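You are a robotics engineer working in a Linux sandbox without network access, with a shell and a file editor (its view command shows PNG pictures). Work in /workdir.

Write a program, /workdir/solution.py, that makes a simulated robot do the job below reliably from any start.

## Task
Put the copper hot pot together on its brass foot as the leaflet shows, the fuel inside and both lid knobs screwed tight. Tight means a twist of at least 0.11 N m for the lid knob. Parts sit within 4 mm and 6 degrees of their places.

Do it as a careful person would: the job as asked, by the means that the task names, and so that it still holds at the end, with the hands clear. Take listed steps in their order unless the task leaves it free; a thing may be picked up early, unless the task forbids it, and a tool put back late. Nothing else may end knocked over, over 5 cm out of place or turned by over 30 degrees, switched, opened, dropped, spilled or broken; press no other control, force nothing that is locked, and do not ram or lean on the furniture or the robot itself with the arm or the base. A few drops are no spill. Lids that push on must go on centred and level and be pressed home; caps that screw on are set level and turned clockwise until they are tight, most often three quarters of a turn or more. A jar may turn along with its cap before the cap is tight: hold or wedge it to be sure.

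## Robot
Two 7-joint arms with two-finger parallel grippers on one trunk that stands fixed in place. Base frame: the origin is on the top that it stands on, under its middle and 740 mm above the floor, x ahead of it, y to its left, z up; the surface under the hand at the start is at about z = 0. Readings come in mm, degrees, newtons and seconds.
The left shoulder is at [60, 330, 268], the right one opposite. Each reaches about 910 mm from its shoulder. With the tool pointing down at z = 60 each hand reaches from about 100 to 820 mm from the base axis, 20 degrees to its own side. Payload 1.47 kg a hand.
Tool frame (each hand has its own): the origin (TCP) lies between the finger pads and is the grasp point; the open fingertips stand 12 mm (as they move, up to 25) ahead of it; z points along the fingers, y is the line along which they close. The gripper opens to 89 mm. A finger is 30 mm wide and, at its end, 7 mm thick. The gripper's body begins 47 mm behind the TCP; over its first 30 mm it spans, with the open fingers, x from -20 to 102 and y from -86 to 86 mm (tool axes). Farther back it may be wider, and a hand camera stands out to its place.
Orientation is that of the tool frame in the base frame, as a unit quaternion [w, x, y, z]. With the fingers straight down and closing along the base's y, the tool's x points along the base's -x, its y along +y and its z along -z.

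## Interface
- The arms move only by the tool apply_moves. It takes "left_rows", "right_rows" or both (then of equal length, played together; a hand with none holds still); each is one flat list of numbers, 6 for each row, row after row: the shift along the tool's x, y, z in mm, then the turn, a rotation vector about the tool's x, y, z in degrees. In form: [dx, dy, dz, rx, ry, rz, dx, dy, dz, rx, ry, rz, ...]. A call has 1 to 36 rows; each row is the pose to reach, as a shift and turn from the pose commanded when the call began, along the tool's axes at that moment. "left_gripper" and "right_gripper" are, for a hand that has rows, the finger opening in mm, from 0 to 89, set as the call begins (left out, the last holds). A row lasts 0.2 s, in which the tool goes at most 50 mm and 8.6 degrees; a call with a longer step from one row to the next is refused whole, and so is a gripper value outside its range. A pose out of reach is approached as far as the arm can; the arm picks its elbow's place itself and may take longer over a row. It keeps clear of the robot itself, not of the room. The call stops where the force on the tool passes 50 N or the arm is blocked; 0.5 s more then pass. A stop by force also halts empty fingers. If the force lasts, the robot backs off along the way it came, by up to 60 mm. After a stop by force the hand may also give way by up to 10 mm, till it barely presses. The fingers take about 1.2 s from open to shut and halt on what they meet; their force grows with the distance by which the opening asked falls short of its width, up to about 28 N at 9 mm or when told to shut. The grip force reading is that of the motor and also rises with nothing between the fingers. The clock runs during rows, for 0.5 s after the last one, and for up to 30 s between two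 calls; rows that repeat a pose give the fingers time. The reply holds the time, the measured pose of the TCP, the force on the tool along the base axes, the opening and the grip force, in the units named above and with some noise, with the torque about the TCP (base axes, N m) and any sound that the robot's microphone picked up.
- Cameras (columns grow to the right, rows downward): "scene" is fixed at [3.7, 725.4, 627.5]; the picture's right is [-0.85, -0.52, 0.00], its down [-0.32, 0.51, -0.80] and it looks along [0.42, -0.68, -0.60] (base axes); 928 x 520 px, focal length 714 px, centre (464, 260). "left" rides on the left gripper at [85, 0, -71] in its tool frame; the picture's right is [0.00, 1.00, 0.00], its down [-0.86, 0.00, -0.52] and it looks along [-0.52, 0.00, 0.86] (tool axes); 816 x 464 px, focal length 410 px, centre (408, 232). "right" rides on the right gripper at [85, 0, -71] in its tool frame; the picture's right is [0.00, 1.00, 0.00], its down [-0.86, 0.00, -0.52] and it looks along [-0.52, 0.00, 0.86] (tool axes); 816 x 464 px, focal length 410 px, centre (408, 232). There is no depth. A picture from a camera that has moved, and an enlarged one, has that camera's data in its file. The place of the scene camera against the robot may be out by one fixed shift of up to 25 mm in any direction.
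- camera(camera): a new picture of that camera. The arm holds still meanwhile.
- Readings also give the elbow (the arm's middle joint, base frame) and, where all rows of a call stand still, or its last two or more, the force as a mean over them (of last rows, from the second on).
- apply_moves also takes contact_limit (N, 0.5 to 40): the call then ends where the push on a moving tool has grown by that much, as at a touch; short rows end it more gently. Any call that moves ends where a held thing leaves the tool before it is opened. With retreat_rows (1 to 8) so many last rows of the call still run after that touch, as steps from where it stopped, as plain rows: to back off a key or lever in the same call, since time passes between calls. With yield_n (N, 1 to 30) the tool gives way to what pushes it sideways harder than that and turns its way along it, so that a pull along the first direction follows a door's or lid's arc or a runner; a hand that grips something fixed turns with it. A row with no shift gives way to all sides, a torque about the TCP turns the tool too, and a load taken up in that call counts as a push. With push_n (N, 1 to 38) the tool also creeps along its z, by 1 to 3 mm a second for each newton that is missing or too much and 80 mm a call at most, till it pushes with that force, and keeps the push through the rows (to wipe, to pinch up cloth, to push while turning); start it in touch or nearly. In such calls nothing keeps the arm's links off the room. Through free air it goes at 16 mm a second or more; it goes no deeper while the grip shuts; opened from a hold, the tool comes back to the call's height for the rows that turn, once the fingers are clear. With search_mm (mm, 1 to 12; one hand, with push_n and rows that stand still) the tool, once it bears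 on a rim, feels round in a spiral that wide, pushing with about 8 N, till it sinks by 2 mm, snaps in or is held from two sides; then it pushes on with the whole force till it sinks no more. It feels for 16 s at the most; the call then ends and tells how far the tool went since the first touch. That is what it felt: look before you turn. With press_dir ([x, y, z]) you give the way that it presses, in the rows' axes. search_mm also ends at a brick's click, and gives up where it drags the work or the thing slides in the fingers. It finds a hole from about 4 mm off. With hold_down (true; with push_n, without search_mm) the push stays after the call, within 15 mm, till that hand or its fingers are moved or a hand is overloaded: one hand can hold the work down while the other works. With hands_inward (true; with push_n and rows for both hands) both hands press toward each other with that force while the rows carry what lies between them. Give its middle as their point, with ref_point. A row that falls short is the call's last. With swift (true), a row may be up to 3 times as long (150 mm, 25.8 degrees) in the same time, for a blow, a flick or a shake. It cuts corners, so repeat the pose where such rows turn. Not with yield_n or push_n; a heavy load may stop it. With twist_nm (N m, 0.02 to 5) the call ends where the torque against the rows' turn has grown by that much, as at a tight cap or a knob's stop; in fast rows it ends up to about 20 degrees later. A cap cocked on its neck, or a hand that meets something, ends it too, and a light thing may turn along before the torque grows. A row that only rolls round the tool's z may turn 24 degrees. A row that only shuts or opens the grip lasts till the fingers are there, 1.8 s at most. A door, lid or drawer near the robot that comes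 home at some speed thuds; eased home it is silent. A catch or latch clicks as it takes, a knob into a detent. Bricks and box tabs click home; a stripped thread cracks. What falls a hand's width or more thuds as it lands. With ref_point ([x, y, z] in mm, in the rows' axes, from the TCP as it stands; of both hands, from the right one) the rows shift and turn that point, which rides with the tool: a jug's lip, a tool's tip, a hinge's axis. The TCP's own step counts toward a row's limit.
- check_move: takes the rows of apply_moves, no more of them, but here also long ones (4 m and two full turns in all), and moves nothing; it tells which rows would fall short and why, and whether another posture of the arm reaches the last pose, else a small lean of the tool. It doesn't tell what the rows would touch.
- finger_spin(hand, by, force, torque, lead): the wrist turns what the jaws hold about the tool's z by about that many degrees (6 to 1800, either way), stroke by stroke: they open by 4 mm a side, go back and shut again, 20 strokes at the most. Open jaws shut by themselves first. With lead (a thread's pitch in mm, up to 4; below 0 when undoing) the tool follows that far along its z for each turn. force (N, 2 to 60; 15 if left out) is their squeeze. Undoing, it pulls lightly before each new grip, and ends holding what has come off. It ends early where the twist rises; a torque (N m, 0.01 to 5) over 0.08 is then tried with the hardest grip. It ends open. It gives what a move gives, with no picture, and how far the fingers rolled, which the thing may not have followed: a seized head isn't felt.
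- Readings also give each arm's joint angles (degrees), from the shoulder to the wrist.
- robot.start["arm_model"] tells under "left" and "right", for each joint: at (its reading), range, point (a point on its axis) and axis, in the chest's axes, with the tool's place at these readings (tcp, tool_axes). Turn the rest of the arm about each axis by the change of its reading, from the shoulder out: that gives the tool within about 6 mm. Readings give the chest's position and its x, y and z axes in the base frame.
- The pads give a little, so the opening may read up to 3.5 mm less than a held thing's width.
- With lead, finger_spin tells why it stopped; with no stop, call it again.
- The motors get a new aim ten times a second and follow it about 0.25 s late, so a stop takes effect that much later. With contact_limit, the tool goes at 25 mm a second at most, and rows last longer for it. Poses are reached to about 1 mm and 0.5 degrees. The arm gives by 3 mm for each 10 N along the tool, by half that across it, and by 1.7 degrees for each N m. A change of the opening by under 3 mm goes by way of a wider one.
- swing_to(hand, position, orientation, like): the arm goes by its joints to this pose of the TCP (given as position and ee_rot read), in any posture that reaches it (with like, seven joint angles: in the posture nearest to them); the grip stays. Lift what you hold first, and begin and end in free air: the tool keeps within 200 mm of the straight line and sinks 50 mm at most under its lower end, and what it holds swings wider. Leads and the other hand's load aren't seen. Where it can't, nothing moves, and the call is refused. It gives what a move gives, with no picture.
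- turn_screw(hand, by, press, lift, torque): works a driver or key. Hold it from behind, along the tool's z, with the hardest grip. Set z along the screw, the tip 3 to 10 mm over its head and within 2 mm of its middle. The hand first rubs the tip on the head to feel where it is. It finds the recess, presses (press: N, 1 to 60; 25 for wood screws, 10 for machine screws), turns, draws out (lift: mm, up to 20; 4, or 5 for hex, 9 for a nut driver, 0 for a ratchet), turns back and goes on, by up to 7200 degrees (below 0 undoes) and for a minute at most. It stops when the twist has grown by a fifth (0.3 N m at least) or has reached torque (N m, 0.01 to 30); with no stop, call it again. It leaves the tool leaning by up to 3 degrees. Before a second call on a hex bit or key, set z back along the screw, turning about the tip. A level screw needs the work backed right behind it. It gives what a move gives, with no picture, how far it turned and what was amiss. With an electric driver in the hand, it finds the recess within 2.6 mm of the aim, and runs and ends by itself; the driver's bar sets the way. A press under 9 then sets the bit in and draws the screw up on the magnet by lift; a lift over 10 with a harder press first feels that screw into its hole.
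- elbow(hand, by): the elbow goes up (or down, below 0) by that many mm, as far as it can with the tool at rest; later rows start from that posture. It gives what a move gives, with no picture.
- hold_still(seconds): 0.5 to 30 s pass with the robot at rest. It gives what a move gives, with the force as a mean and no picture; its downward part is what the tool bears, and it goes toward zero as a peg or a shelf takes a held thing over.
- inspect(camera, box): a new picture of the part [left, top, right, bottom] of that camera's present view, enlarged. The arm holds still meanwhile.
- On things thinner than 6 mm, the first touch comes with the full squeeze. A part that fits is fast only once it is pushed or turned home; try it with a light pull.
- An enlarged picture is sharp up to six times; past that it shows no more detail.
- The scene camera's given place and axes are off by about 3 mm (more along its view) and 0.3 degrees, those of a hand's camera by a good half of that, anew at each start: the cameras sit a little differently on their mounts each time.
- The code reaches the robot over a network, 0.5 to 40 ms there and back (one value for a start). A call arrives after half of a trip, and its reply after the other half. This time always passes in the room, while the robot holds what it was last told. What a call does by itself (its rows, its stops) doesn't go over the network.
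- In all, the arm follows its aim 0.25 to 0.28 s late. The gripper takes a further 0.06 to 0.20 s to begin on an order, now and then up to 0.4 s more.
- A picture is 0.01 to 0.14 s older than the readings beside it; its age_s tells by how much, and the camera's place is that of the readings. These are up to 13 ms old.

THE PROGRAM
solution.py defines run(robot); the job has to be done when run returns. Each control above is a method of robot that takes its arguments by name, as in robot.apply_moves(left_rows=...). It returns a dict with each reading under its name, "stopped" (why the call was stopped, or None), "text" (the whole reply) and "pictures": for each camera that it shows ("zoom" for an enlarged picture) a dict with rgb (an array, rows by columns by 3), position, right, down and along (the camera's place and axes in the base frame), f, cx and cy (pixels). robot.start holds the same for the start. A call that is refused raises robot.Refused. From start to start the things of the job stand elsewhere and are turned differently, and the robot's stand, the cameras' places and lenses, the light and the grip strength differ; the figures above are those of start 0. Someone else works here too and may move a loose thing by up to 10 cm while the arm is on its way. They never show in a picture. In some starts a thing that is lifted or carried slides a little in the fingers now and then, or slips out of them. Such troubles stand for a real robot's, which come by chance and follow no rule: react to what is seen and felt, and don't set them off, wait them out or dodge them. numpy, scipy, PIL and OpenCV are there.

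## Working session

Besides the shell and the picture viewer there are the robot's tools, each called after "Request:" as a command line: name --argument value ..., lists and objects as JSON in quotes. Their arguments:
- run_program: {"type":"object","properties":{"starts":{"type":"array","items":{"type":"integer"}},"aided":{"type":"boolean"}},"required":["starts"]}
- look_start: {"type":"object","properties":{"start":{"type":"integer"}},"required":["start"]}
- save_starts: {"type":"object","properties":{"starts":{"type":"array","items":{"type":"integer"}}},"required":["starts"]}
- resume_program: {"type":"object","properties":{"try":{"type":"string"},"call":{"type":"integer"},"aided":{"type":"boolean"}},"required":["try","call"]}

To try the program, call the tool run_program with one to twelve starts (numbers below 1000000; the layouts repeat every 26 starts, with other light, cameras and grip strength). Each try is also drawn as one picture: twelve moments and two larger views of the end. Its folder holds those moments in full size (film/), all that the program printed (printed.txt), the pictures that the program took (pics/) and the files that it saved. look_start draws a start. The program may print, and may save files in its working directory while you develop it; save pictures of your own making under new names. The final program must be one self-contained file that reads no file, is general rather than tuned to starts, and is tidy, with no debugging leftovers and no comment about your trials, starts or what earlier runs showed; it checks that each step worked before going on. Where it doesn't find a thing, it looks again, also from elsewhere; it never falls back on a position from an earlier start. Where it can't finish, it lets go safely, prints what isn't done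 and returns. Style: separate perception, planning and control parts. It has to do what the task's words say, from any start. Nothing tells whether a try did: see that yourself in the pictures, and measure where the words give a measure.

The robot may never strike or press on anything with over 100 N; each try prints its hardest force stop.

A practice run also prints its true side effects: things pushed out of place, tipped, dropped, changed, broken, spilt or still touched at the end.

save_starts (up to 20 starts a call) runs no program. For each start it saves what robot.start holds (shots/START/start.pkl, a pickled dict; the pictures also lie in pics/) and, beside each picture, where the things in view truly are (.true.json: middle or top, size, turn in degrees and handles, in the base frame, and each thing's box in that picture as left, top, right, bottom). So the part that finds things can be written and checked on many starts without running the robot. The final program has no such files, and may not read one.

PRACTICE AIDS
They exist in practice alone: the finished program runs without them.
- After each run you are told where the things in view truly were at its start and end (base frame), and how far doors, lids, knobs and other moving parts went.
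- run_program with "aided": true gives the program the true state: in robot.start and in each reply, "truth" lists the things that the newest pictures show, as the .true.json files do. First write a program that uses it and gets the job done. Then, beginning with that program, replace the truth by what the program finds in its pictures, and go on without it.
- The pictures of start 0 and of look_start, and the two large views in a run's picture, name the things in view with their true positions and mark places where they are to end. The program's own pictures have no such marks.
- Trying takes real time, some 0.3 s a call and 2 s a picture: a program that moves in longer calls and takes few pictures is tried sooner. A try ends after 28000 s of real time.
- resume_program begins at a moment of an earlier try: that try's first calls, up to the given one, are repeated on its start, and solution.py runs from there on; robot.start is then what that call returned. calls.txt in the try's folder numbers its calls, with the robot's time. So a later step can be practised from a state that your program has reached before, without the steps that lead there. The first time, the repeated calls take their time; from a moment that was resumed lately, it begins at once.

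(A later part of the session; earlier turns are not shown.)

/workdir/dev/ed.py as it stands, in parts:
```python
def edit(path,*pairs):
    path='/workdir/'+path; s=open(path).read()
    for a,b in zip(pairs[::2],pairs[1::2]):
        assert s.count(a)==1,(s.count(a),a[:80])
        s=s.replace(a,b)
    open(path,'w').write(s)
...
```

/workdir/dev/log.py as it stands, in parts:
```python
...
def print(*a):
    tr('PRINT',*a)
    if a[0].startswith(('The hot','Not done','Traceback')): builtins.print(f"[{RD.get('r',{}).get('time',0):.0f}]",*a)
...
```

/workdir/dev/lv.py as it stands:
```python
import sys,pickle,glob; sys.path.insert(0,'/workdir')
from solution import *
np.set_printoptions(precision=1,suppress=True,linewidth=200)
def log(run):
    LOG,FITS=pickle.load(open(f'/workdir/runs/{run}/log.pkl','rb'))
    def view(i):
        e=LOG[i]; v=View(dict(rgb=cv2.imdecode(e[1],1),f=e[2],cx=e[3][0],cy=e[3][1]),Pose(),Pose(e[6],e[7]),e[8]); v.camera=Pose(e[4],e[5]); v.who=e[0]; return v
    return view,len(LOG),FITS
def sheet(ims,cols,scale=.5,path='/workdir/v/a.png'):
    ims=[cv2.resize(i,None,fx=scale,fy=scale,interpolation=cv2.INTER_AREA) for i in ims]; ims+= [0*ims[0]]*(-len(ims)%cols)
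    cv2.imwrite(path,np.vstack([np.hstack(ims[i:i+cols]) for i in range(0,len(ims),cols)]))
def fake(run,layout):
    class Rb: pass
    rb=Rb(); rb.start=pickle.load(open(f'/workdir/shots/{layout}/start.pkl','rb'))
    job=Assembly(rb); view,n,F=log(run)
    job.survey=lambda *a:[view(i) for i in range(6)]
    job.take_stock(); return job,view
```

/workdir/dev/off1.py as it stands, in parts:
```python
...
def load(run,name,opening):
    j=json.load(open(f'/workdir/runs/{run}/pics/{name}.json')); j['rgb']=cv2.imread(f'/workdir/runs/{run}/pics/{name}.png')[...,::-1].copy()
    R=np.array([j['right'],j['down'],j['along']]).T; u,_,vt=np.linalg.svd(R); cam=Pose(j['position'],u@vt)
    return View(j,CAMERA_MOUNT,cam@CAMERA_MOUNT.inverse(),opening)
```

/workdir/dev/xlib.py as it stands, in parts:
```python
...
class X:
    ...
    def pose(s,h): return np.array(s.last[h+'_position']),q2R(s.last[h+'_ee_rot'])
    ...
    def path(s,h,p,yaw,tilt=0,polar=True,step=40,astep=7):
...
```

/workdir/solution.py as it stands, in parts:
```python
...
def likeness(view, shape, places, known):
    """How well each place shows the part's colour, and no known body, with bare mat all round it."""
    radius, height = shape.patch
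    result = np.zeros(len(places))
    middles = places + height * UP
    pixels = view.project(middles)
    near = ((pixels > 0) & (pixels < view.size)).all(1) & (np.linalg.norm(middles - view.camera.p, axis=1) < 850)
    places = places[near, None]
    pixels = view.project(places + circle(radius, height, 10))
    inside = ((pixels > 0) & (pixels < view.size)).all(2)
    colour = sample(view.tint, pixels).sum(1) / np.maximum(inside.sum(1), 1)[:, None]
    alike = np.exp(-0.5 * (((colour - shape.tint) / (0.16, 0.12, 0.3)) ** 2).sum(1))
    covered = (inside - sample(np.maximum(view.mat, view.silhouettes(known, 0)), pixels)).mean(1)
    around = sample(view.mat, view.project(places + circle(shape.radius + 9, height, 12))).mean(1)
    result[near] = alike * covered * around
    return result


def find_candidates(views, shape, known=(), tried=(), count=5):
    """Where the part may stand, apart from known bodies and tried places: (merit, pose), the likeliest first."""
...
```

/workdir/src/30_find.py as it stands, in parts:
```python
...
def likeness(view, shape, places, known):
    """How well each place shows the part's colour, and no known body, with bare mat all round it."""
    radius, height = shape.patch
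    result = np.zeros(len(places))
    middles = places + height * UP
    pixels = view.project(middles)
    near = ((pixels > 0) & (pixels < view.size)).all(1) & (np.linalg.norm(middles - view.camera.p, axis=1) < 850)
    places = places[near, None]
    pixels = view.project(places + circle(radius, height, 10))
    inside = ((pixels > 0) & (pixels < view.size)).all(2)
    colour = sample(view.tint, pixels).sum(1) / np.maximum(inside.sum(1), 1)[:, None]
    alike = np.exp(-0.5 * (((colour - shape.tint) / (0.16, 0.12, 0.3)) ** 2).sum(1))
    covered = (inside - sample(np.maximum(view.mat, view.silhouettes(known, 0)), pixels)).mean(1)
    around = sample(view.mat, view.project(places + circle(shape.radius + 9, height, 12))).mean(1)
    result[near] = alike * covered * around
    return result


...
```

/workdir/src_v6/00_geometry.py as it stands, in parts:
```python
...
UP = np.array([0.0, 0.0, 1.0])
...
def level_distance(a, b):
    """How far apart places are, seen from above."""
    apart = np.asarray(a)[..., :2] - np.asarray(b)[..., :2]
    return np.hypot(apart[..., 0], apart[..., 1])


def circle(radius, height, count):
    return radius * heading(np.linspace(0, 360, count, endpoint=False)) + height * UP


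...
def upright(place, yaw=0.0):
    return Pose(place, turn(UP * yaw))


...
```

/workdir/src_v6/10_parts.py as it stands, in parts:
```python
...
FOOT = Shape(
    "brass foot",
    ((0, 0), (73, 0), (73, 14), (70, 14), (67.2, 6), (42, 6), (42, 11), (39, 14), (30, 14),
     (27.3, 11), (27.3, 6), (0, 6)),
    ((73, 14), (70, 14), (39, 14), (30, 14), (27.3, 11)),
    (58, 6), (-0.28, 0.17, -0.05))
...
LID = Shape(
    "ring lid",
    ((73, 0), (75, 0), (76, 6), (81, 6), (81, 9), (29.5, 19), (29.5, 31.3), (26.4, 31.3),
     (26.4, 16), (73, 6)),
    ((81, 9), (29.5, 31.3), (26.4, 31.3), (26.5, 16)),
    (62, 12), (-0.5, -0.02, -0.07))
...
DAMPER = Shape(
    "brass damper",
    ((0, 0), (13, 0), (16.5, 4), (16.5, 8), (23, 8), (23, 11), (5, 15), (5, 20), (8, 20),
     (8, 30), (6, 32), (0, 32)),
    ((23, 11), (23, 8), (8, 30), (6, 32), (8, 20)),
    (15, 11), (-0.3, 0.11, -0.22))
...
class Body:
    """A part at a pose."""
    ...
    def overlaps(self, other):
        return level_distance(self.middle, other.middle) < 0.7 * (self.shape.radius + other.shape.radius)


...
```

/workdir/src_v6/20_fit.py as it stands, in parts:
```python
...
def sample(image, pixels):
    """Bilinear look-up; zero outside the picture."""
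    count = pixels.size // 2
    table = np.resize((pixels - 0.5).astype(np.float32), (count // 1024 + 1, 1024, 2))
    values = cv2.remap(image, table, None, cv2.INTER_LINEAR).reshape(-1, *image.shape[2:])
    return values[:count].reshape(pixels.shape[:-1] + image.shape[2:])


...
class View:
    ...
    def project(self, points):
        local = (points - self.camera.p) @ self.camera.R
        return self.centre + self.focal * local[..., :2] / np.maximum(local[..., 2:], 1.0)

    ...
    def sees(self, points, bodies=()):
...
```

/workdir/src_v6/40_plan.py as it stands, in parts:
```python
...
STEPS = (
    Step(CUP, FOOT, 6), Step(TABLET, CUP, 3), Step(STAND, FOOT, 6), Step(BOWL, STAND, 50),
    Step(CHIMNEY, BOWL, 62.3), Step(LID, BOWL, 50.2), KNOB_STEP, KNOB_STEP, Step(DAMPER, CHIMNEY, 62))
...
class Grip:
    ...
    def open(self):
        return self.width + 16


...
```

```bash
cd /workdir && cat > v/dm.py <<'E'
import sys; sys.path.insert(0,'/workdir/dev')
from lv import *
view,n,F=log('032_start2020')
V=[view(i) for i in range(8)]
sh=DAMPER
print(sh.patch,sh.tint,sh.radius)
P=np.array([[523.,-186,0]])
ims=[]
for v in V:
    radius,height=sh.patch
    px=v.project(P+height*UP)
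    s=likeness(v,sh,P,())
    pix=v.project(P[:,None]+circle(radius,height,10))
    ins=((pix>0)&(pix<v.size)).all(2)
    col=sample(v.tint,pix).sum(1)/np.maximum(ins.sum(1),1)[:,None]
    cov=(ins-sample(v.mat,pix)).mean(1)
    ar=sample(v.mat,v.project(P[:,None]+circle(sh.radius+9,height,12))).mean(1)
    print(px,np.round(s,3).tolist(),np.round(col,2).tolist(),np.round(cov,2).tolist(),np.round(ar,2).tolist())
    x,y=px[0].astype(int)
    if 0<x<816 and 0<y<464:
        a=cv2.copyMakeBorder(v.rgb[...,::-1].copy(),40,40,40,40,0)[y:y+80,x:x+80]
        m=cv2.copyMakeBorder((np.dstack([v.mat]*3)*255).astype(np.uint8),40,40,40,40,0)[y:y+80,x:x+80]
        ims.append(np.vstack([a,m]))
cv2.imwrite('v/a.png',cv2.resize(np.hstack(ims),None,fx=3,fy=3,interpolation=cv2.INTER_CUBIC))
E
python3 v/dm.py; grep -n "class View" -A75 src/20_fit.py src/10_parts.py src/00_geometry.py | cut -d- -f3- | head -120
```

```text
src/20_fit.py:54:class View:
    """A hand camera's picture, with the hand as it stood."""

    def __init__(self, picture, mount, tool, opening):
        self.rgb = picture["rgb"]
        self.focal = picture["f"]
        self.centre = np.array([picture["cx"], picture["cy"]])
        self.size = np.array(self.rgb.shape[1::-1])
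        self.camera = tool @ mount
        self.tool = tool
        self.opening = opening

    def project(self, points):
        local = (points - self.camera.p) @ self.camera.R
        return self.centre + self.focal * local[..., :2] / np.maximum(local[..., 2:], 1.0)

    def scale(self, point):
        """Pixels to a millimetre at that point."""
        return self.focal / max((point - self.camera.p) @ self.camera.axis, 1.0)

    def side(self, point):
        """The azimuth from which the point is seen."""
        return azimuth(self.camera.p - point)

    def sees(self, points, bodies=()):
        pixels = self.project(points)
        seen = ((pixels > 4) & (pixels < self.size - 4)).all(1)
        to_tool = self.tool.inverse()
        seen &= ~hidden_by_boxes(to_tool(points), to_tool(self.camera.p), finger_boxes(self.opening))
        for body in bodies:
            seen &= ~hidden_by_body(points, self.camera.p, body)
        return seen

    def silhouettes(self, bodies, margin):
        """1 where the picture shows these bodies, each taken as a drum that is wider by the margin."""
        mask = np.zeros(self.rgb.shape[:2], np.float32)
        for body in bodies:
            rings = [circle(body.shape.radius + margin, height, 16) for height in (0, body.shape.height)]
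            drum = body.pose(np.concatenate(rings))
            if ((drum - self.camera.p) @ self.camera.axis > 20).all():
                cv2.fillConvexPoly(mask, cv2.convexHull(self.project(drum).astype(np.int32)), 1.0)
        return mask

    def normals(self, points, tangents):
        along = unit(self.project(points + 0.1 * tangents) - self.project(points))
        return np.stack([along[..., 1], -along[..., 0]], -1)

    @cached_property
    def tones(self):
        return cv2.GaussianBlur(np.sqrt(self.rgb.astype(np.float32) / 255), (0, 0), 1.0)

    @cached_property
    def gradient(self):
        return tuple(cv2.Sobel(self.tones, cv2.CV_32F, i, 1 - i, scale=1 / 8) for i in (1, 0))

    @cached_property
    def edge_floor(self):
        """The gradient that stands clear of this picture's grain."""
        along_x, along_y = (g[::3, ::3] for g in self.gradient)
        return max(0.003, 2.5 * float(np.median(np.sqrt((along_x ** 2 + along_y ** 2).sum(2)))))

    @cached_property
    def directions(self):
        return edge_directions(*self.gradient, self.edge_floor)

    @cached_property
    def tint(self):
        """Each pixel's colour against the mat's."""
        logs = np.log(cv2.GaussianBlur(self.rgb.astype(np.float32), (0, 0), 1.0) + 4)
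        tint = cv2.transform(logs, np.array([[-1, 1, 0], [0, 1, -1], [1 / 3, 1 / 3, 1 / 3]]))
        some = tint[::4, ::4].reshape(-1, 3)
        mat = np.array([*MAT_CHROMA, np.median(some[:, 2])])
        for window in (0.2, 0.12, 0.1):
            alike = np.linalg.norm(some[:, :2] - mat[:2], axis=1) < window
            if alike.sum() > 200:
                mat = np.median(some[alike], 0)Traceback (most recent call last):
  File "/workdir/v/dm.py", line 6, in <module>
    print(sh.patch,sh.tint,sh.radius)
    ~~~~~^^^^^^^^^^^^^^^^^^^^^^^^^^^^
  File "/workdir/solution.py", line 2338, in print
    if a[0].startswith(('The hot','Not done','Traceback')): builtins.print(f"[{RD.get('r',{}).get('time',0):.0f}]",*a)
       ^^^^^^^^^^^^^^^
AttributeError: 'tuple' object has no attribute 'startswith'
```

View /workdir/v/a.png

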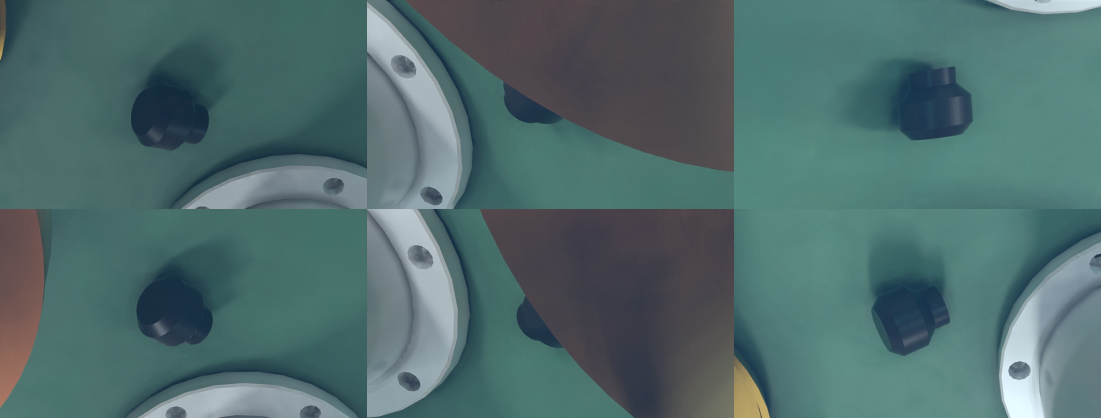

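```bash
cd /workdir && ./build.sh && python3 v/dm.py; sed -n 126,145p src/20_fit.py; grep -n "def best_shifts" -A32 src/20_fit.py
```

```text
(15, 11) (-0.3, 0.11, -0.22) 23
[[275.5 -44.6]] [0.0] [[0.0, 0.0, 0.0]] [0.0] [0.0]
[[349.6 252.6]] [0.078] [[-0.23, -0.13, -0.41]] [1.0] [0.8299999833106995]
[[508.9 364.9]] [0.046] [[-0.19, -0.14, -0.46]] [0.9300000071525574] [0.8100000023841858]
[[706.1 372.8]] [0.0] [[-0.23, -0.11, -0.47]] [0.8500000238418579] [0.699999988079071]
[[640.6 245.3]] [0.156] [[-0.11, -0.03, -0.33]] [0.7300000190734863] [0.9599999785423279]
[[416.7 418.4]] [0.109] [[-0.14, -0.04, -0.3]] [0.5299999713897705] [0.75]
[[176.8 451.9]] [0.0] [[0.04, -0.38, -0.61]] [1.0] [0.0]
[[-112.5  372.8]] [0.0] [[0.0, 0.0, 0.0]] [0.0] [0.0]
        for window in (0.2, 0.12, 0.1):
            alike = np.linalg.norm(some[:, :2] - mat[:2], axis=1) < window
            if alike.sum() > 200:
                mat = np.median(some[alike], 0)
        return tint - mat.astype(np.float32)

    @cached_property
    def mat(self):
        """1 where the picture shows the bare mat."""
        return (np.hypot(self.tint[..., 0], self.tint[..., 1]) < 0.13).astype(np.float32)

    def nearest_edges(self, pixels, normals, reach):
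        """The subpixel edge along each normal, and whether there is one."""
        steps = np.arange(-reach - 0.25, reach + 0.26, 0.25)
        line = pixels[:, None] + steps[:, None] * normals[:, None]
        along_x, along_y = (sample(g, line) for g in self.gradient)
        nx, ny = normals[:, None, :1], normals[:, None, 1:]
        across = np.linalg.norm(along_x * nx + along_y * ny, axis=2)
        askew = np.linalg.norm(along_x * ny - along_y * nx, axis=2)
        peak = np.zeros(across.shape, bool)
176:def best_shifts(view, shape, pose, others, shifts, step, count=1):
177-    """Those of the shifts, a few steps apart, that best lay the rims along the picture's edges."""
178-    points, tangents = visible_rims(view, shape, pose, others)
179-    if len(points) < 12:
180-        return []
181-    thin = slice(None, None, 1 + len(points) // 160)
182-    points, tangents = pose(points[thin]), tangents[thin] @ pose.R.T
183-    blur = max(0.45 * step * view.scale(pose.p), 0.3)
184-    field = cv2.GaussianBlur(view.directions, (0, 0), blur)
185-    wanted = doubled(view.normals(points, tangents))
186-    scores = (sample(field, view.project(points + shifts[:, None])) * wanted).sum(2).mean(1)
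187-    found = []
188-    for _ in range(count):
189-        best = scores.argmax()
190-        found.append((float(scores[best]), pose.shifted(shifts[best])))
191-        scores[np.linalg.norm(shifts - shifts[best], axis=1) < 2.5 * step] = -1
192-    return found
193-
194-
195-class RimEdges:
196-    """The picture's edges next to a part's rims; tells how far a pose lies off them."""
197-
198-    def __init__(self, view, shape, pose, others, reach):
199-        points, tangents = visible_rims(view, shape, pose, others)
200-        self.view, self.in_sight = view, len(points)
201-        self.scale = view.scale(pose(UP * shape.height))
202-        self.points, self.edges, self.normals = points, np.zeros((0, 2)), np.zeros((0, 2))
203-        if len(points):
204-            normals = view.normals(pose(points), tangents @ pose.R.T)
205-            edges, found = view.nearest_edges(view.project(pose(points)), normals, max(reach * self.scale, 1.5))
206-            self.points, self.edges, self.normals = points[found], edges[found], normals[found]
207-
208-    def gaps(self, pose):
```

View /workdir/v/a.png

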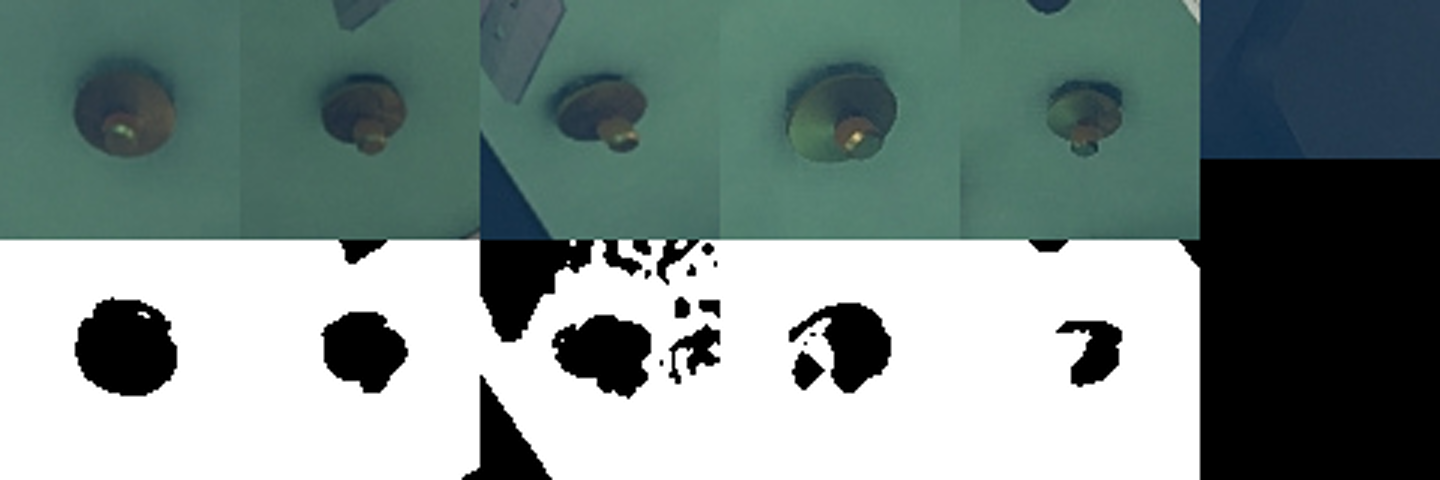

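```bash
cd /workdir && ls runs/*/log.pkl | wc -l; grep -n "Shape(" -A3 src/10_parts.py | grep -v "^--" | cut -c1-150 | head -80; cat > v/tints.py <<'E'
import sys,json,re; sys.path.insert(0,'/workdir/dev')
from lv import *
from multiprocessing import Pool
SH=list(dict.fromkeys([FOOT]+[s.shape for s in STEPS]))
def truth(n):
    T=json.load(open(f'/workdir/shots/{n%26}/pics/000_scene.true.json'))['things']
    for c in ('left','right'): T+=json.load(open(f'/workdir/shots/{n%26}/pics/000_{c}.true.json'))['things']
    out={}
    for t in T: out[(t['name'],tuple(t['centre'][:2]))]=1
    return [(a,np.array([*b,0.])) for a,b in out]
def survey(run):
    view,n,F=log(run); V=[]
    for i in range(min(n,8)):
        v=view(i)
        if 'survey' not in v.who: break
        V.append(v)
    return V
def one(run):
    n=int(run.split('start')[1]); V=survey(run); out=[]
    if len(V)<6: return run,[]
    for name,P in truth(n):
        for sh in SH:
            if sh.name!=name: continue
            for v in V:
                r,h=sh.patch; px=v.project(P+h*UP)
                if not v.sees((P+h*UP)[None])[0] or np.linalg.norm(P-v.camera.p)>850: continue
                pix=v.project(P[None,None]+circle(r,h,10)); ins=((pix>0)&(pix<v.size)).all(2)
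                col=sample(v.tint,pix).sum(1)/np.maximum(ins.sum(1),1)[:,None]
                cov=(ins-sample(v.mat,pix)).mean(1)[0]; ar=sample(v.mat,v.project(P[None,None]+circle(sh.radius+9,h,12))).mean(1)[0]
                out.append((name,*col[0],cov,ar))
    return run,out
def runs():
    seen={}
    for f in sorted(glob.glob('/workdir/runs/*/log.pkl')):
        run=f.split('/')[-2]
        if re.match(r'\d+_start\d+$',run) and int(run[:3])>=14: seen[run.split('_')[1]]=run
    return list(seen.values())
if __name__=='__main__':
    with Pool(4) as p: R=p.map(one,runs())
    pickle.dump(R,open('/workdir/v/tints.pkl','wb'))
    np.set_printoptions(precision=2)
    print(sum(bool(o) for _,o in R),'surveys')
    for sh in SH:
        A=np.array([o[1:] for _,O in R for o in O if o[0]==sh.name and o[5]>0.4])
        print(sh.name,len(A),sh.tint,'mean',A[:,:3].mean(0),'sd',A[:,:3].std(0),'p3',np.percentile(A[:,:3],3,0),'p97',np.percentile(A[:,:3],97,0))
E
nproc; time python3 v/tints.py
```

```text
106
55:FOOT = Shape(
56-    "brass foot",
57-    ((0, 0), (73, 0), (73, 14), (70, 14), (67.2, 6), (42, 6), (42, 11), (39, 14), (30, 14),
58-     (27.3, 11), (27.3, 6), (0, 6)),
61:CUP = Shape(
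62-    "fuel cup",
63-    ((0, 0), (25, 0), (26, 1), (26, 22), (24, 22), (24, 3), (0, 3)),
64-    ((26, 22), (24, 22)),
66:TABLET = Shape(
67-    "fuel tablet",
68-    ((0, 0), (19.4, 0), (19.4, 17.4), (0, 17.4)),
69-    ((19.4, 17.4), (19.4, 0.6)),
71:STAND = Shape(
72-    "vented stand",
73-    ((43.2, 0), (45, 0), (45, 58), (43.2, 58)),
74-    ((45, 58), (43.2, 58)),
76:BOWL = Shape(
77-    "copper bowl",
78-    ((28, 0), (41, 0), (42, 6), (52, 6), (68, 14), (77, 28), (80, 42), (80, 56.2), (77.5, 56.2),
79-     (77.5, 42), (74, 28), (66, 17), (50, 12), (30, 14), (24.4, 62.3), (20.6, 62.3),
83:CHIMNEY = Shape(
84-    "copper chimney",
85-    ((22.4, 0), (24.4, 0), (20, 70), (17.9, 70)),
86-    ((20, 70), (17.9, 70), (24.4, 0)),
88:LID = Shape(
89-    "ring lid",
90-    ((73, 0), (75, 0), (76, 6), (81, 6), (81, 9), (29.5, 19), (29.5, 31.3), (26.4, 31.3),
91-     (26.4, 16), (73, 6)),
94:KNOB = Shape(
95-    "lid knob",
96-    ((0, 11), (2.7, 11), (2.7, 0), (7.5, 0), (7.5, 7), (12.5, 11), (12.5, 21), (9, 25), (0, 25)),
97-    ((12.5, 21), (9, 25), (12.5, 11), (7.5, 0)),
99:DAMPER = Shape(
100-    "brass damper",
101-    ((0, 0), (13, 0), (16.5, 4), (16.5, 8), (23, 8), (23, 11), (5, 15), (5, 20), (8, 20),
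102-     (8, 30), (6, 32), (0, 32)),
105:ARM_BASE = Shape("arm base", ((0, 0), (65, 0), (65, 200), (0, 200)), (), (), ())
106-
107-
108-@dataclass(frozen=True)
2
74 surveys
brass foot 327 (-0.28, 0.17, -0.05) mean [-0.28  0.14 -0.07] sd [0.13 0.16 0.3 ] p3 [-0.51 -0.13 -0.48] p97 [-0.11  0.42  0.57]
fuel cup 267 (-0.11, -0.27, -0.33) mean [-0.09 -0.27 -0.34] sd [0.05 0.03 0.1 ] p3 [-0.18 -0.32 -0.47] p97 [-0.   -0.21 -0.09]
fuel tablet 254 (-0.94, -0.31, 0.36) mean [-0.93 -0.3   0.34] sd [0.03 0.02 0.05] p3 [-0.97 -0.33  0.26] p97 [-0.86 -0.27  0.41]
vented stand 126 (-0.33, -0.11, -0.33) mean [-0.33 -0.11 -0.33] sd [0.05 0.02 0.03] p3 [-0.41 -0.16 -0.39] p97 [-0.23 -0.08 -0.26]
copper bowl 174 (-0.17, -0.21, -0.08) mean [-0.15 -0.22 -0.17] sd [0.04 0.02 0.07] p3 [-0.24 -0.26 -0.29] p97 [-0.1  -0.18 -0.05]
copper chimney 248 (-0.41, -0.15, -0.39) mean [-0.4  -0.14 -0.36] sd [0.09 0.04 0.07] p3 [-0.53 -0.23 -0.5 ] p97 [-0.2  -0.06 -0.24]
ring lid 303 (-0.5, -0.02, -0.07) mean [-0.47 -0.04 -0.06] sd [0.14 0.07 0.15] p3 [-0.69 -0.17 -0.33] p97 [-0.22  0.09  0.21]
lid knob 511 (-0.07, -0.33, -0.56) mean [-0.04 -0.33 -0.56] sd [0.06 0.03 0.1 ] p3 [-0.15 -0.39 -0.7 ] p97 [ 0.07 -0.25 -0.31]
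brass damper 273 (-0.3, 0.11, -0.22) mean [-0.29  0.09 -0.19] sd [0.11 0.09 0.14] p3 [-0.46 -0.06 -0.4 ] p97 [-0.14  0.27  0.11]
real	0m7.704s
user	0m10.761s
sys	0m3.775s
```

```bash
cd /workdir && sed -n 1,54p src/10_parts.py; sed -n 55,105p src/10_parts.py | grep -n -E "^    \(.*\), *\(.*\)\)$|tint|^\)" | head -20; cat > v/cands.py <<'E'
import sys; sys.path.insert(0,'/workdir/v')
from tints import *
import solution as S, inspect
src=inspect.getsource(S.likeness)
def variant(sp):
    exec(src.replace('(0.16, 0.12, 0.3)',repr(sp)),S.__dict__)
VAR={'A':(0.16,0.12,0.3),'B':(0.18,0.2,0.4),'C':(0.2,0.26,0.5)}
def one(run):
    n=int(run.split('start')[1]); V=survey(run); out={}
    if len(V)<6: return run,None
    for k,sp in VAR.items():
        variant(sp)
        for sh in (SH if k=='A' else (FOOT,DAMPER,LID)):
            out[k,sh.name]=[(m,p.p) for m,p in S.find_candidates(V,sh)]
    return run,out
if __name__=='__main__':
    with Pool(2) as p: R=p.map(one,runs(),1)
    pickle.dump(R,open('/workdir/v/cands.pkl','wb'))
E
export OMP_NUM_THREADS=1; time python3 v/cands.py
```

```text
# ======================================================================================
# The parts and the hand
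# ======================================================================================

FAR_OFF = 60.0              # distances from a part are told apart up to this


@dataclass(frozen=True, eq=False)
class Shape:
    """A solid of revolution, with (radius, height) pairs measured from its underside."""
    name: str
    profile: tuple          # closed outline of its section
    rims: tuple             # the circles that show as crisp edges
    patch: tuple            # a circle that shows its colour
    tint: tuple             # that colour against the mat's: log green/red, green/blue, brightness

    @cached_property
    def radius(self):
        return max(r for r, _ in self.profile)

    @cached_property
    def height(self):
        return max(z for _, z in self.profile)

    @cached_property
    def size(self):
        """From its middle to its farthest point."""
        return max(np.hypot(r, z - self.height / 2) for r, z in self.profile)

    @cached_property
    def distances(self):
        """Signed distance from the section, in quarter millimetres of radius and of height + FAR_OFF."""
        solid = np.zeros((int(4 * (self.height + 2 * FAR_OFF)), int(4 * (self.radius + FAR_OFF))), np.uint8)
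        cv2.fillPoly(solid, [np.rint(4 * np.add(self.profile, (0, FAR_OFF))).astype(np.int32)], 1)
        return (cv2.distanceTransform(1 - solid, cv2.DIST_L2, 5) - cv2.distanceTransform(solid, cv2.DIST_L2, 5)) / 4

    @cached_property
    def skin(self):
        """Points on the circles through the corners of its profile."""
        return np.concatenate([circle(r, z, 24) for r, z in self.profile])

    @cached_property
    def faces(self):
        """Points on the middles of its faces, as many as their areas call for."""
        corners = np.array(self.profile, float)
        sides = np.roll(corners, -1, 0) - corners
        return np.concatenate([circle(r, z, int(150 * r * length / self.size ** 2) + 1)
                               for (r, z), length in zip(corners + sides / 2, np.linalg.norm(sides, axis=1))])

    @cached_property
    def reversible(self):
        return set(self.profile) == {(r, self.height - z) for r, z in self.profile}


6:    (58, 6), (-0.28, 0.17, -0.05))
11:    (19, 18), (-0.11, -0.27, -0.33))
16:    (12, 15), (-0.94, -0.31, 0.36))
21:    (44, 50), (-0.33, -0.11, -0.33))
28:    (62, 48), (-0.17, -0.21, -0.08))
33:    (18, 45), (-0.41, -0.15, -0.39))
39:    (62, 12), (-0.5, -0.02, -0.07))
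44:    (6, 17), (-0.07, -0.33, -0.56))
50:    (15, 11), (-0.3, 0.11, -0.22))
real	3m21.393s
user	6m19.031s
sys	0m18.671s
```

```bash
cd /workdir && cat > v/cands2.py <<'E'
import sys; sys.path.insert(0,'/workdir/v')
from tints import *
np.set_printoptions(precision=2)
R=[(r,o) for r,o in pickle.load(open('v/cands.pkl','rb')) if o]
for sh in SH:
    for k in 'ABC':
        if (k,sh.name) not in R[0][1]: continue
        tm,fm,worst=[],[],[]
        for run,o in R:
            T=[p for n,p in truth(int(run.split('start')[1])) if n==sh.name]
            if not T: continue
            C=o[k,sh.name]
            for t in T:
                tm.append(max([m for m,p in C if level_distance(p,t)<20],default=0)); worst.append(run)
                fm.append(max([m for m,p in C if min(level_distance(p,t) for t in T)>=20],default=0))
        tm,fm=np.array(tm),np.array(fm); i=np.argsort(tm-fm)[:3]
        print(sh.name,k,len(tm),'true low',np.sort(tm)[:4],'false hi',np.sort(fm)[-3:],'worst',[(worst[j][4:],round(tm[j],2),round(fm[j],2)) for j in i])
E
python3 v/cands2.py | sed 's/np.float64//g; s/start//g'
```

```text
brass foot A 74 true low [0.48 0.52 0.53 0.54] false hi [0.16 0.17 0.17] worst [('2016', (0.48), (0.13)), ('20', (0.52), (0.11)), ('141', (0.54), (0.11))]
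brass foot B 74 true low [0.68 0.73 0.73 0.78] false hi [0.33 0.34 0.36] worst [('150', (0.68), (0.24)), ('141', (0.73), (0.26)), ('20', (0.73), (0.25))]
brass foot C 74 true low [0.8  0.82 0.86 0.9 ] false hi [0.39 0.4  0.45] worst [('150', (0.8), (0.32)), ('141', (0.82), (0.31)), ('20', (0.86), (0.3))]
fuel cup A 74 true low [1.05 1.09 1.15 1.18] false hi [0.72 0.74 0.77] worst [('150', (1.05), (0.74)), ('1016', (1.15), (0.7)), ('106', (1.23), (0.77))]
fuel tablet A 74 true low [1.28 1.37 1.38 1.41] false hi [0 0 0] worst [('2026', (1.28), np.int64(0)), ('207', (1.37), np.int64(0)), ('1012', (1.38), np.int64(0))]
vented stand A 74 true low [0.39 0.49 0.66 0.66] false hi [0.46 0.47 0.49] worst [('2018', (0.39), (0.27)), ('2016', (0.49), (0.27)), ('8', (0.77), (0.49))]
copper bowl A 74 true low [0.41 0.42 0.47 0.51] false hi [0.66 0.66 0.69] worst [('150', (0.42), (0.58)), ('131', (0.65), (0.62)), ('20', (0.41), (0.37))]
copper chimney A 74 true low [0.28 0.36 0.4  0.5 ] false hi [0.58 0.66 0.67] worst [('137', (0.28), (0.21)), ('150', (0.4), (0.33)), ('8', (0.36), (0.25))]
ring lid A 74 true low [0.98 1.   1.03 1.06] false hi [0.59 0.66 0.69] worst [('4', (0.98), (0.36)), ('2021', (1.03), (0.41)), ('108', (1.0), (0.33))]
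ring lid B 74 true low [1.11 1.15 1.18 1.19] false hi [0.8  0.81 0.96] worst [('1007', (1.34), (0.8)), ('108', (1.11), (0.51)), ('2047', (1.18), (0.54))]
ring lid C 74 true low [1.18 1.25 1.25 1.28] false hi [0.94 0.95 1.08] worst [('108', (1.18), (0.75)), ('6', (1.4), (0.9)), ('4', (1.25), (0.75))]
lid knob A 148 true low [0.56 0.6  0.67 0.69] false hi [0.59 0.61 0.61] worst [('2023', (0.6), (0.29)), ('1009', (0.56), (0.24)), ('138', (0.71), (0.36))]
brass damper A 74 true low [0.   0.45 0.51 0.52] false hi [0.29 0.33 0.34] worst [('2020', (0.0), (0.14)), ('114', (0.45), (0.29)), ('10', (0.63), (0.25))]
brass damper B 74 true low [0.5  0.62 0.67 0.75] false hi [0.43 0.71 0.79] worst [('1', (1.05), (0.71)), ('114', (0.67), (0.3)), ('2020', (0.5), (0.12))]
brass damper C 74 true low [0.66 0.76 0.77 0.83] false hi [0.48 0.88 0.96] worst [('1', (1.08), (0.88)), ('131', (1.23), (0.96)), ('114', (0.76), (0.37))]
```

```bash
cd /workdir && cat > v/cands3.py <<'E'
import sys; sys.path.insert(0,'/workdir/v')
from tints import *
np.set_printoptions(precision=0)
R=[(r,o) for r,o in pickle.load(open('v/cands.pkl','rb')) if o]
for K in 'AB':
    bad=0
    for run,o in R:
        T=truth(int(run.split('start')[1]))
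        wanted=[FOOT]+[s.shape for s in STEPS]; loose=[]
        found=[(m,Body(sh,upright(p))) for sh in SH for m,p in o[K if sh in (FOOT,DAMPER) else 'A',sh.name]]
        for m,b in sorted(found,key=lambda e:-e[0]):
            if m>0.2 and b.shape in wanted and not any(b.overlaps(x) for x in loose):
                wanted.remove(b.shape); loose.append(b)
                if min([level_distance(b.pose.p,p) for n,p in T if n==b.shape.name],default=0)>20: print(K,run,'wrong',b.shape.name,b.pose.p); bad+=1
        if wanted: print(K,run,'missing',[w.name for w in wanted]); bad+=1
        if K=='B':
            for m,p in o['B',DAMPER.name]:
                d,n=min((level_distance(p,q),n) for n,q in T)
                if m>0.42 and n!=DAMPER.name: print('  false damper',run,round(m,2),p,n,round(d))
    print(K,'bad',bad)
E
python3 v/cands3.py
```

```text
A 032_start2020 missing ['brass damper']
A bad 1
  false damper 015_start1 0.71 [352. 424.   0.] copper chimney 8
  false damper 021_start131 0.79 [354. 424.   0.] copper chimney 8
  false damper 032_start2022 0.43 [ 203. -529.    0.] slotted divider 433
B bad 0
```

```bash
cd /workdir && grep -n "\.tint" src/*.py | cut -c1-160; python3 - <<'E'
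import sys; sys.path.insert(0,'dev')
from ed import edit
edit('src/10_parts.py',
"FAR_OFF = 60.0              # distances from a part are told apart up to this\n",
"FAR_OFF = 60.0              # distances from a part are told apart up to this\nDULL, BRASSY = (0.16, 0.12, 0.3), (0.18, 0.2, 0.4)\n",
"green/blue, brightness\n",
"green/blue, brightness\n    sheen: tuple = DULL     # how far that colour strays with what the part mirrors\n",
"(58, 6), (-0.28, 0.17, -0.05))","(58, 6), (-0.28, 0.17, -0.05), BRASSY)",
"(15, 11), (-0.3, 0.11, -0.22))","(15, 11), (-0.3, 0.11, -0.22), BRASSY)")
edit('src/30_find.py',"(colour - shape.tint) / (0.16, 0.12, 0.3))","(colour - shape.tint) / shape.sheen)")
E
./build.sh && python3 dev/lint.py; awk 'length>120' solution.py; wc -l solution.py; diff -r src src_v6; sed -i 's/range(6)\]/range(8) if "survey" in view(i).who]/' dev/lv.py
python3 - <<'E'
import sys; sys.path.insert(0,'/workdir/dev')
from lv import *
job,view=fake('032_start2020',18)
for b in job.scene.loose: print(b.shape.name,b.pose.p)
E
```

```text
src/20_fit.py:135:        return (np.hypot(self.tint[..., 0], self.tint[..., 1]) < 0.13).astype(np.float32)
src/30_find.py:18:    colour = sample(view.tint, pixels).sum(1) / np.maximum(inside.sum(1), 1)[:, None]
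src/30_find.py:19:    alike = np.exp(-0.5 * (((colour - shape.tint) / (0.16, 0.12, 0.3)) ** 2).sum(1))
src/35_fallen.py:82:            tints += list(sample(view.tint, view.project(faces))[view.sees(faces, [body, *self.others])])
src/35_fallen.py:83:        off_colour = np.linalg.norm((np.median(tints, 0) - self.shape.tint)[:2]) if tints else 1
src/35_fallen.py:108:        colour = np.exp(-0.5 * (((view.tint - shape.tint) / (0.22, 0.15, 0.4)) ** 2).sum(2)).astype(np.float32)
once: ['__matmul__', '__call__']
undefined: set()
go_to_view unused {'yaw'}
attrs never read: set()
methods never used: []
2330 lines
2329 solution.py
diff -r src/10_parts.py src_v6/10_parts.py
6d5
< DULL, BRASSY = (0.16, 0.12, 0.3), (0.18, 0.2, 0.4)
17d15
<     sheen: tuple = DULL     # how far that colour strays with what the part mirrors
62c60
<     (58, 6), (-0.28, 0.17, -0.05), BRASSY)
---
>     (58, 6), (-0.28, 0.17, -0.05))
106c104
<     (15, 11), (-0.3, 0.11, -0.22), BRASSY)
---
>     (15, 11), (-0.3, 0.11, -0.22))
diff -r src/30_find.py src_v6/30_find.py
5c5
< TABLE_LOW, TABLE_HIGH = np.array([-40.0, -860.0]), np.array([720.0, 860.0])
---
> TABLE_LOW, TABLE_HIGH = np.array([-40.0, -560.0]), np.array([720.0, 860.0])
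19c19
<     alike = np.exp(-0.5 * (((colour - shape.tint) / shape.sheen) ** 2).sum(1))
---
>     alike = np.exp(-0.5 * (((colour - shape.tint) / (0.16, 0.12, 0.3)) ** 2).sum(1))
diff -r src/60_task.py src_v6/60_task.py
96c96
<             for bearing in (np.arange(-30, 100, 40) + shift) * arm.side:
---
>             for bearing in (np.arange(-30, 100 if arm.side > 0 else 20, 40) + shift) * arm.side:
fuel tablet [409.2 212.    0. ]
ring lid [182.5 -33.5   0. ]
lid knob [480.5 -71.3   0. ]
fuel cup [454.5 291.    0. ]
lid knob [340.7  68.    0. ]
brass foot [258.  198.5   0. ]
copper chimney [434.5 116.5   0. ]
vented stand [395.5 425.    0. ]
copper bowl [234.5 422.    0. ]
brass damper [ 520.5 -188.     0. ]
```

```bash
cd /workdir && sed -n 260,520p src/60_task.py
```

```text
        arm, shape, grip = transfer.arm, body.shape, GRIPS[body.shape]
        above = (shape.height - grip.tips + 12) * UP
        hover = grasp_pose(shape, body.pose, transfer.yaw, transfer.lean).shifted(above)
        turned = np.linalg.norm(rotation_vector(arm.aim.R.T @ hover.R))
        if turned > 3 or level_distance(arm.aim.p, hover.p) > 90 or not body.on_its_feet:
            self.travel(arm, hover.shifted(50 * UP))
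        arm.line(hover, opening=grip.open)
        fit = fit_standing(arm.look_at(body), shape, body.pose, self.scene.near(body), search=5)
        if fit.support < SEEN:
            raise Setback(f"the {shape.name} is no longer under the hand")
        body.pose = fit.pose
        grasp = grasp_pose(shape, body.pose, transfer.yaw, transfer.lean)
        if level_distance(grasp.p, hover.p) > 2:
            arm.line(grasp.shifted(above))
        if arm.lower(grasp, gentle=0):
            raise Setback(f"the fingers met something on the way to the {shape.name}")
        arm.set_fingers(0)
        if abs(arm.opening - grip.width) > 3.5:
            raise Setback(f"the fingers closed to {arm.opening:.0f} mm on the {shape.name}")
        held = arm.tool.inverse() @ body.pose
        held.p[1] = -grip.offset        # the fingers have centred it
        return Load(arm, shape, held, arm.opening)

    def pick(self, body, transfer):
        self.load = self.grip(body, transfer)
        self.forget(body)
        transfer.arm.rise(CLEARANCE, step=8)

    def measure_load(self, load, view):
        """Find where the part now sits in the fingers."""
        load.check()
        fit = fit_held(view, load.shape, load.body.pose, swing=3)
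        if fit.support < 0.8:
            wide = fit_held(view, load.shape, load.body.pose, search=9, swing=18)
            fit = wide if wide.support > fit.support + 0.05 else fit
        if fit.support < SEEN:
            raise Setback(f"the {load.shape.name} does not sit right in the fingers")
        if load.shape is LID:
            studs = fit_yaw(view, Body(LID, fit.pose), STUD, search=15)
            fit = studs if studs.support >= 0.5 and studs.points >= 20 else fit
        load.held = view.tool.inverse() @ fit.pose

    def let_go(self, load):
        """Open the fingers and lift them clear."""
        arm, body = load.arm, load.body
        arm.set_fingers(arm.opening + 14)
        arm.rise(body.top - arm.tool(hand_points(round(load.width)))[:, 2].min() + 10, step=12)

    def release(self):
        load, self.load = self.load, None
        body = load.body
        self.scene.loose.append(body)
        self.let_go(load)
        return body

    def put_down(self):
        """Stand the part in the hand on a free place of the mat."""
        arm, goals = self.load.arm, self.planner.put_downs(self.load)
        goal = next((goal for goal in goals[:20] if arm.can_reach([goal.shifted(60 * UP), goal])), goals[0])
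        self.travel(arm, goal.shifted(CLEARANCE * UP))
        arm.lower(goal.shifted(-12 * UP), gentle=28)
        body = self.release()
        if body.pose.tilt < 25:
            body.pose = upright([*body.middle[:2], 0], body.pose.yaw)

    def rescue(self, body):
        """Take a part as it lies and put it down on a better place, more upright."""
        print(f"Moving the {body.shape.name} to a free place; it is tilted by {body.pose.tilt:.0f} degrees.")
        for option in self.planner.rescues(body):
            self.use(option.arm)
            if option.arm.can_reach([option.hover, option.grasp]):
                break
        else:
            raise GraveSetback(f"there is no way to take the {body.shape.name}")
        arm = option.arm
        self.travel(arm, option.hover)
        arm.set_fingers(option.width + 12)
        arm.follow(line_path(arm.aim, option.grasp, 5.0), contact_limit=5)
        if np.linalg.norm(arm.tool.p - option.grasp.p) < 5:
            arm.set_fingers(0)
        if abs(arm.opening - option.width) > 6 or arm.opening < 1.5:
            arm.set_fingers(option.width + 12)
            arm.line(option.hover, step=15)
            raise Setback(f"the fingers did not get round the {body.shape.name}")
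        self.load = Load(arm, body.shape, arm.tool.inverse() @ body.pose, arm.opening)
        self.forget(body)
        arm.line(arm.aim.shifted(self.planner.way_out(self.load)), step=10)
        self.put_down()

    def free_hands(self):
        """After a setback: put down what is held, note where a lost part may be, and lift the hands."""
        if self.load and self.load.is_held:
            self.put_down()
        elif self.load:
            self.lost, self.load = self.load.arm.passed * (1, 1, 0), None
        for arm in self.arms:
            if not arm.parked and arm.aim.p[2] < 280:
                if arm.opening < 75 and arm.reading("finger_force") > 5:
                    arm.set_fingers(arm.opening + 14)
                arm.follow(line_path(arm.aim, arm.aim.shifted(60 * UP), 15))
```

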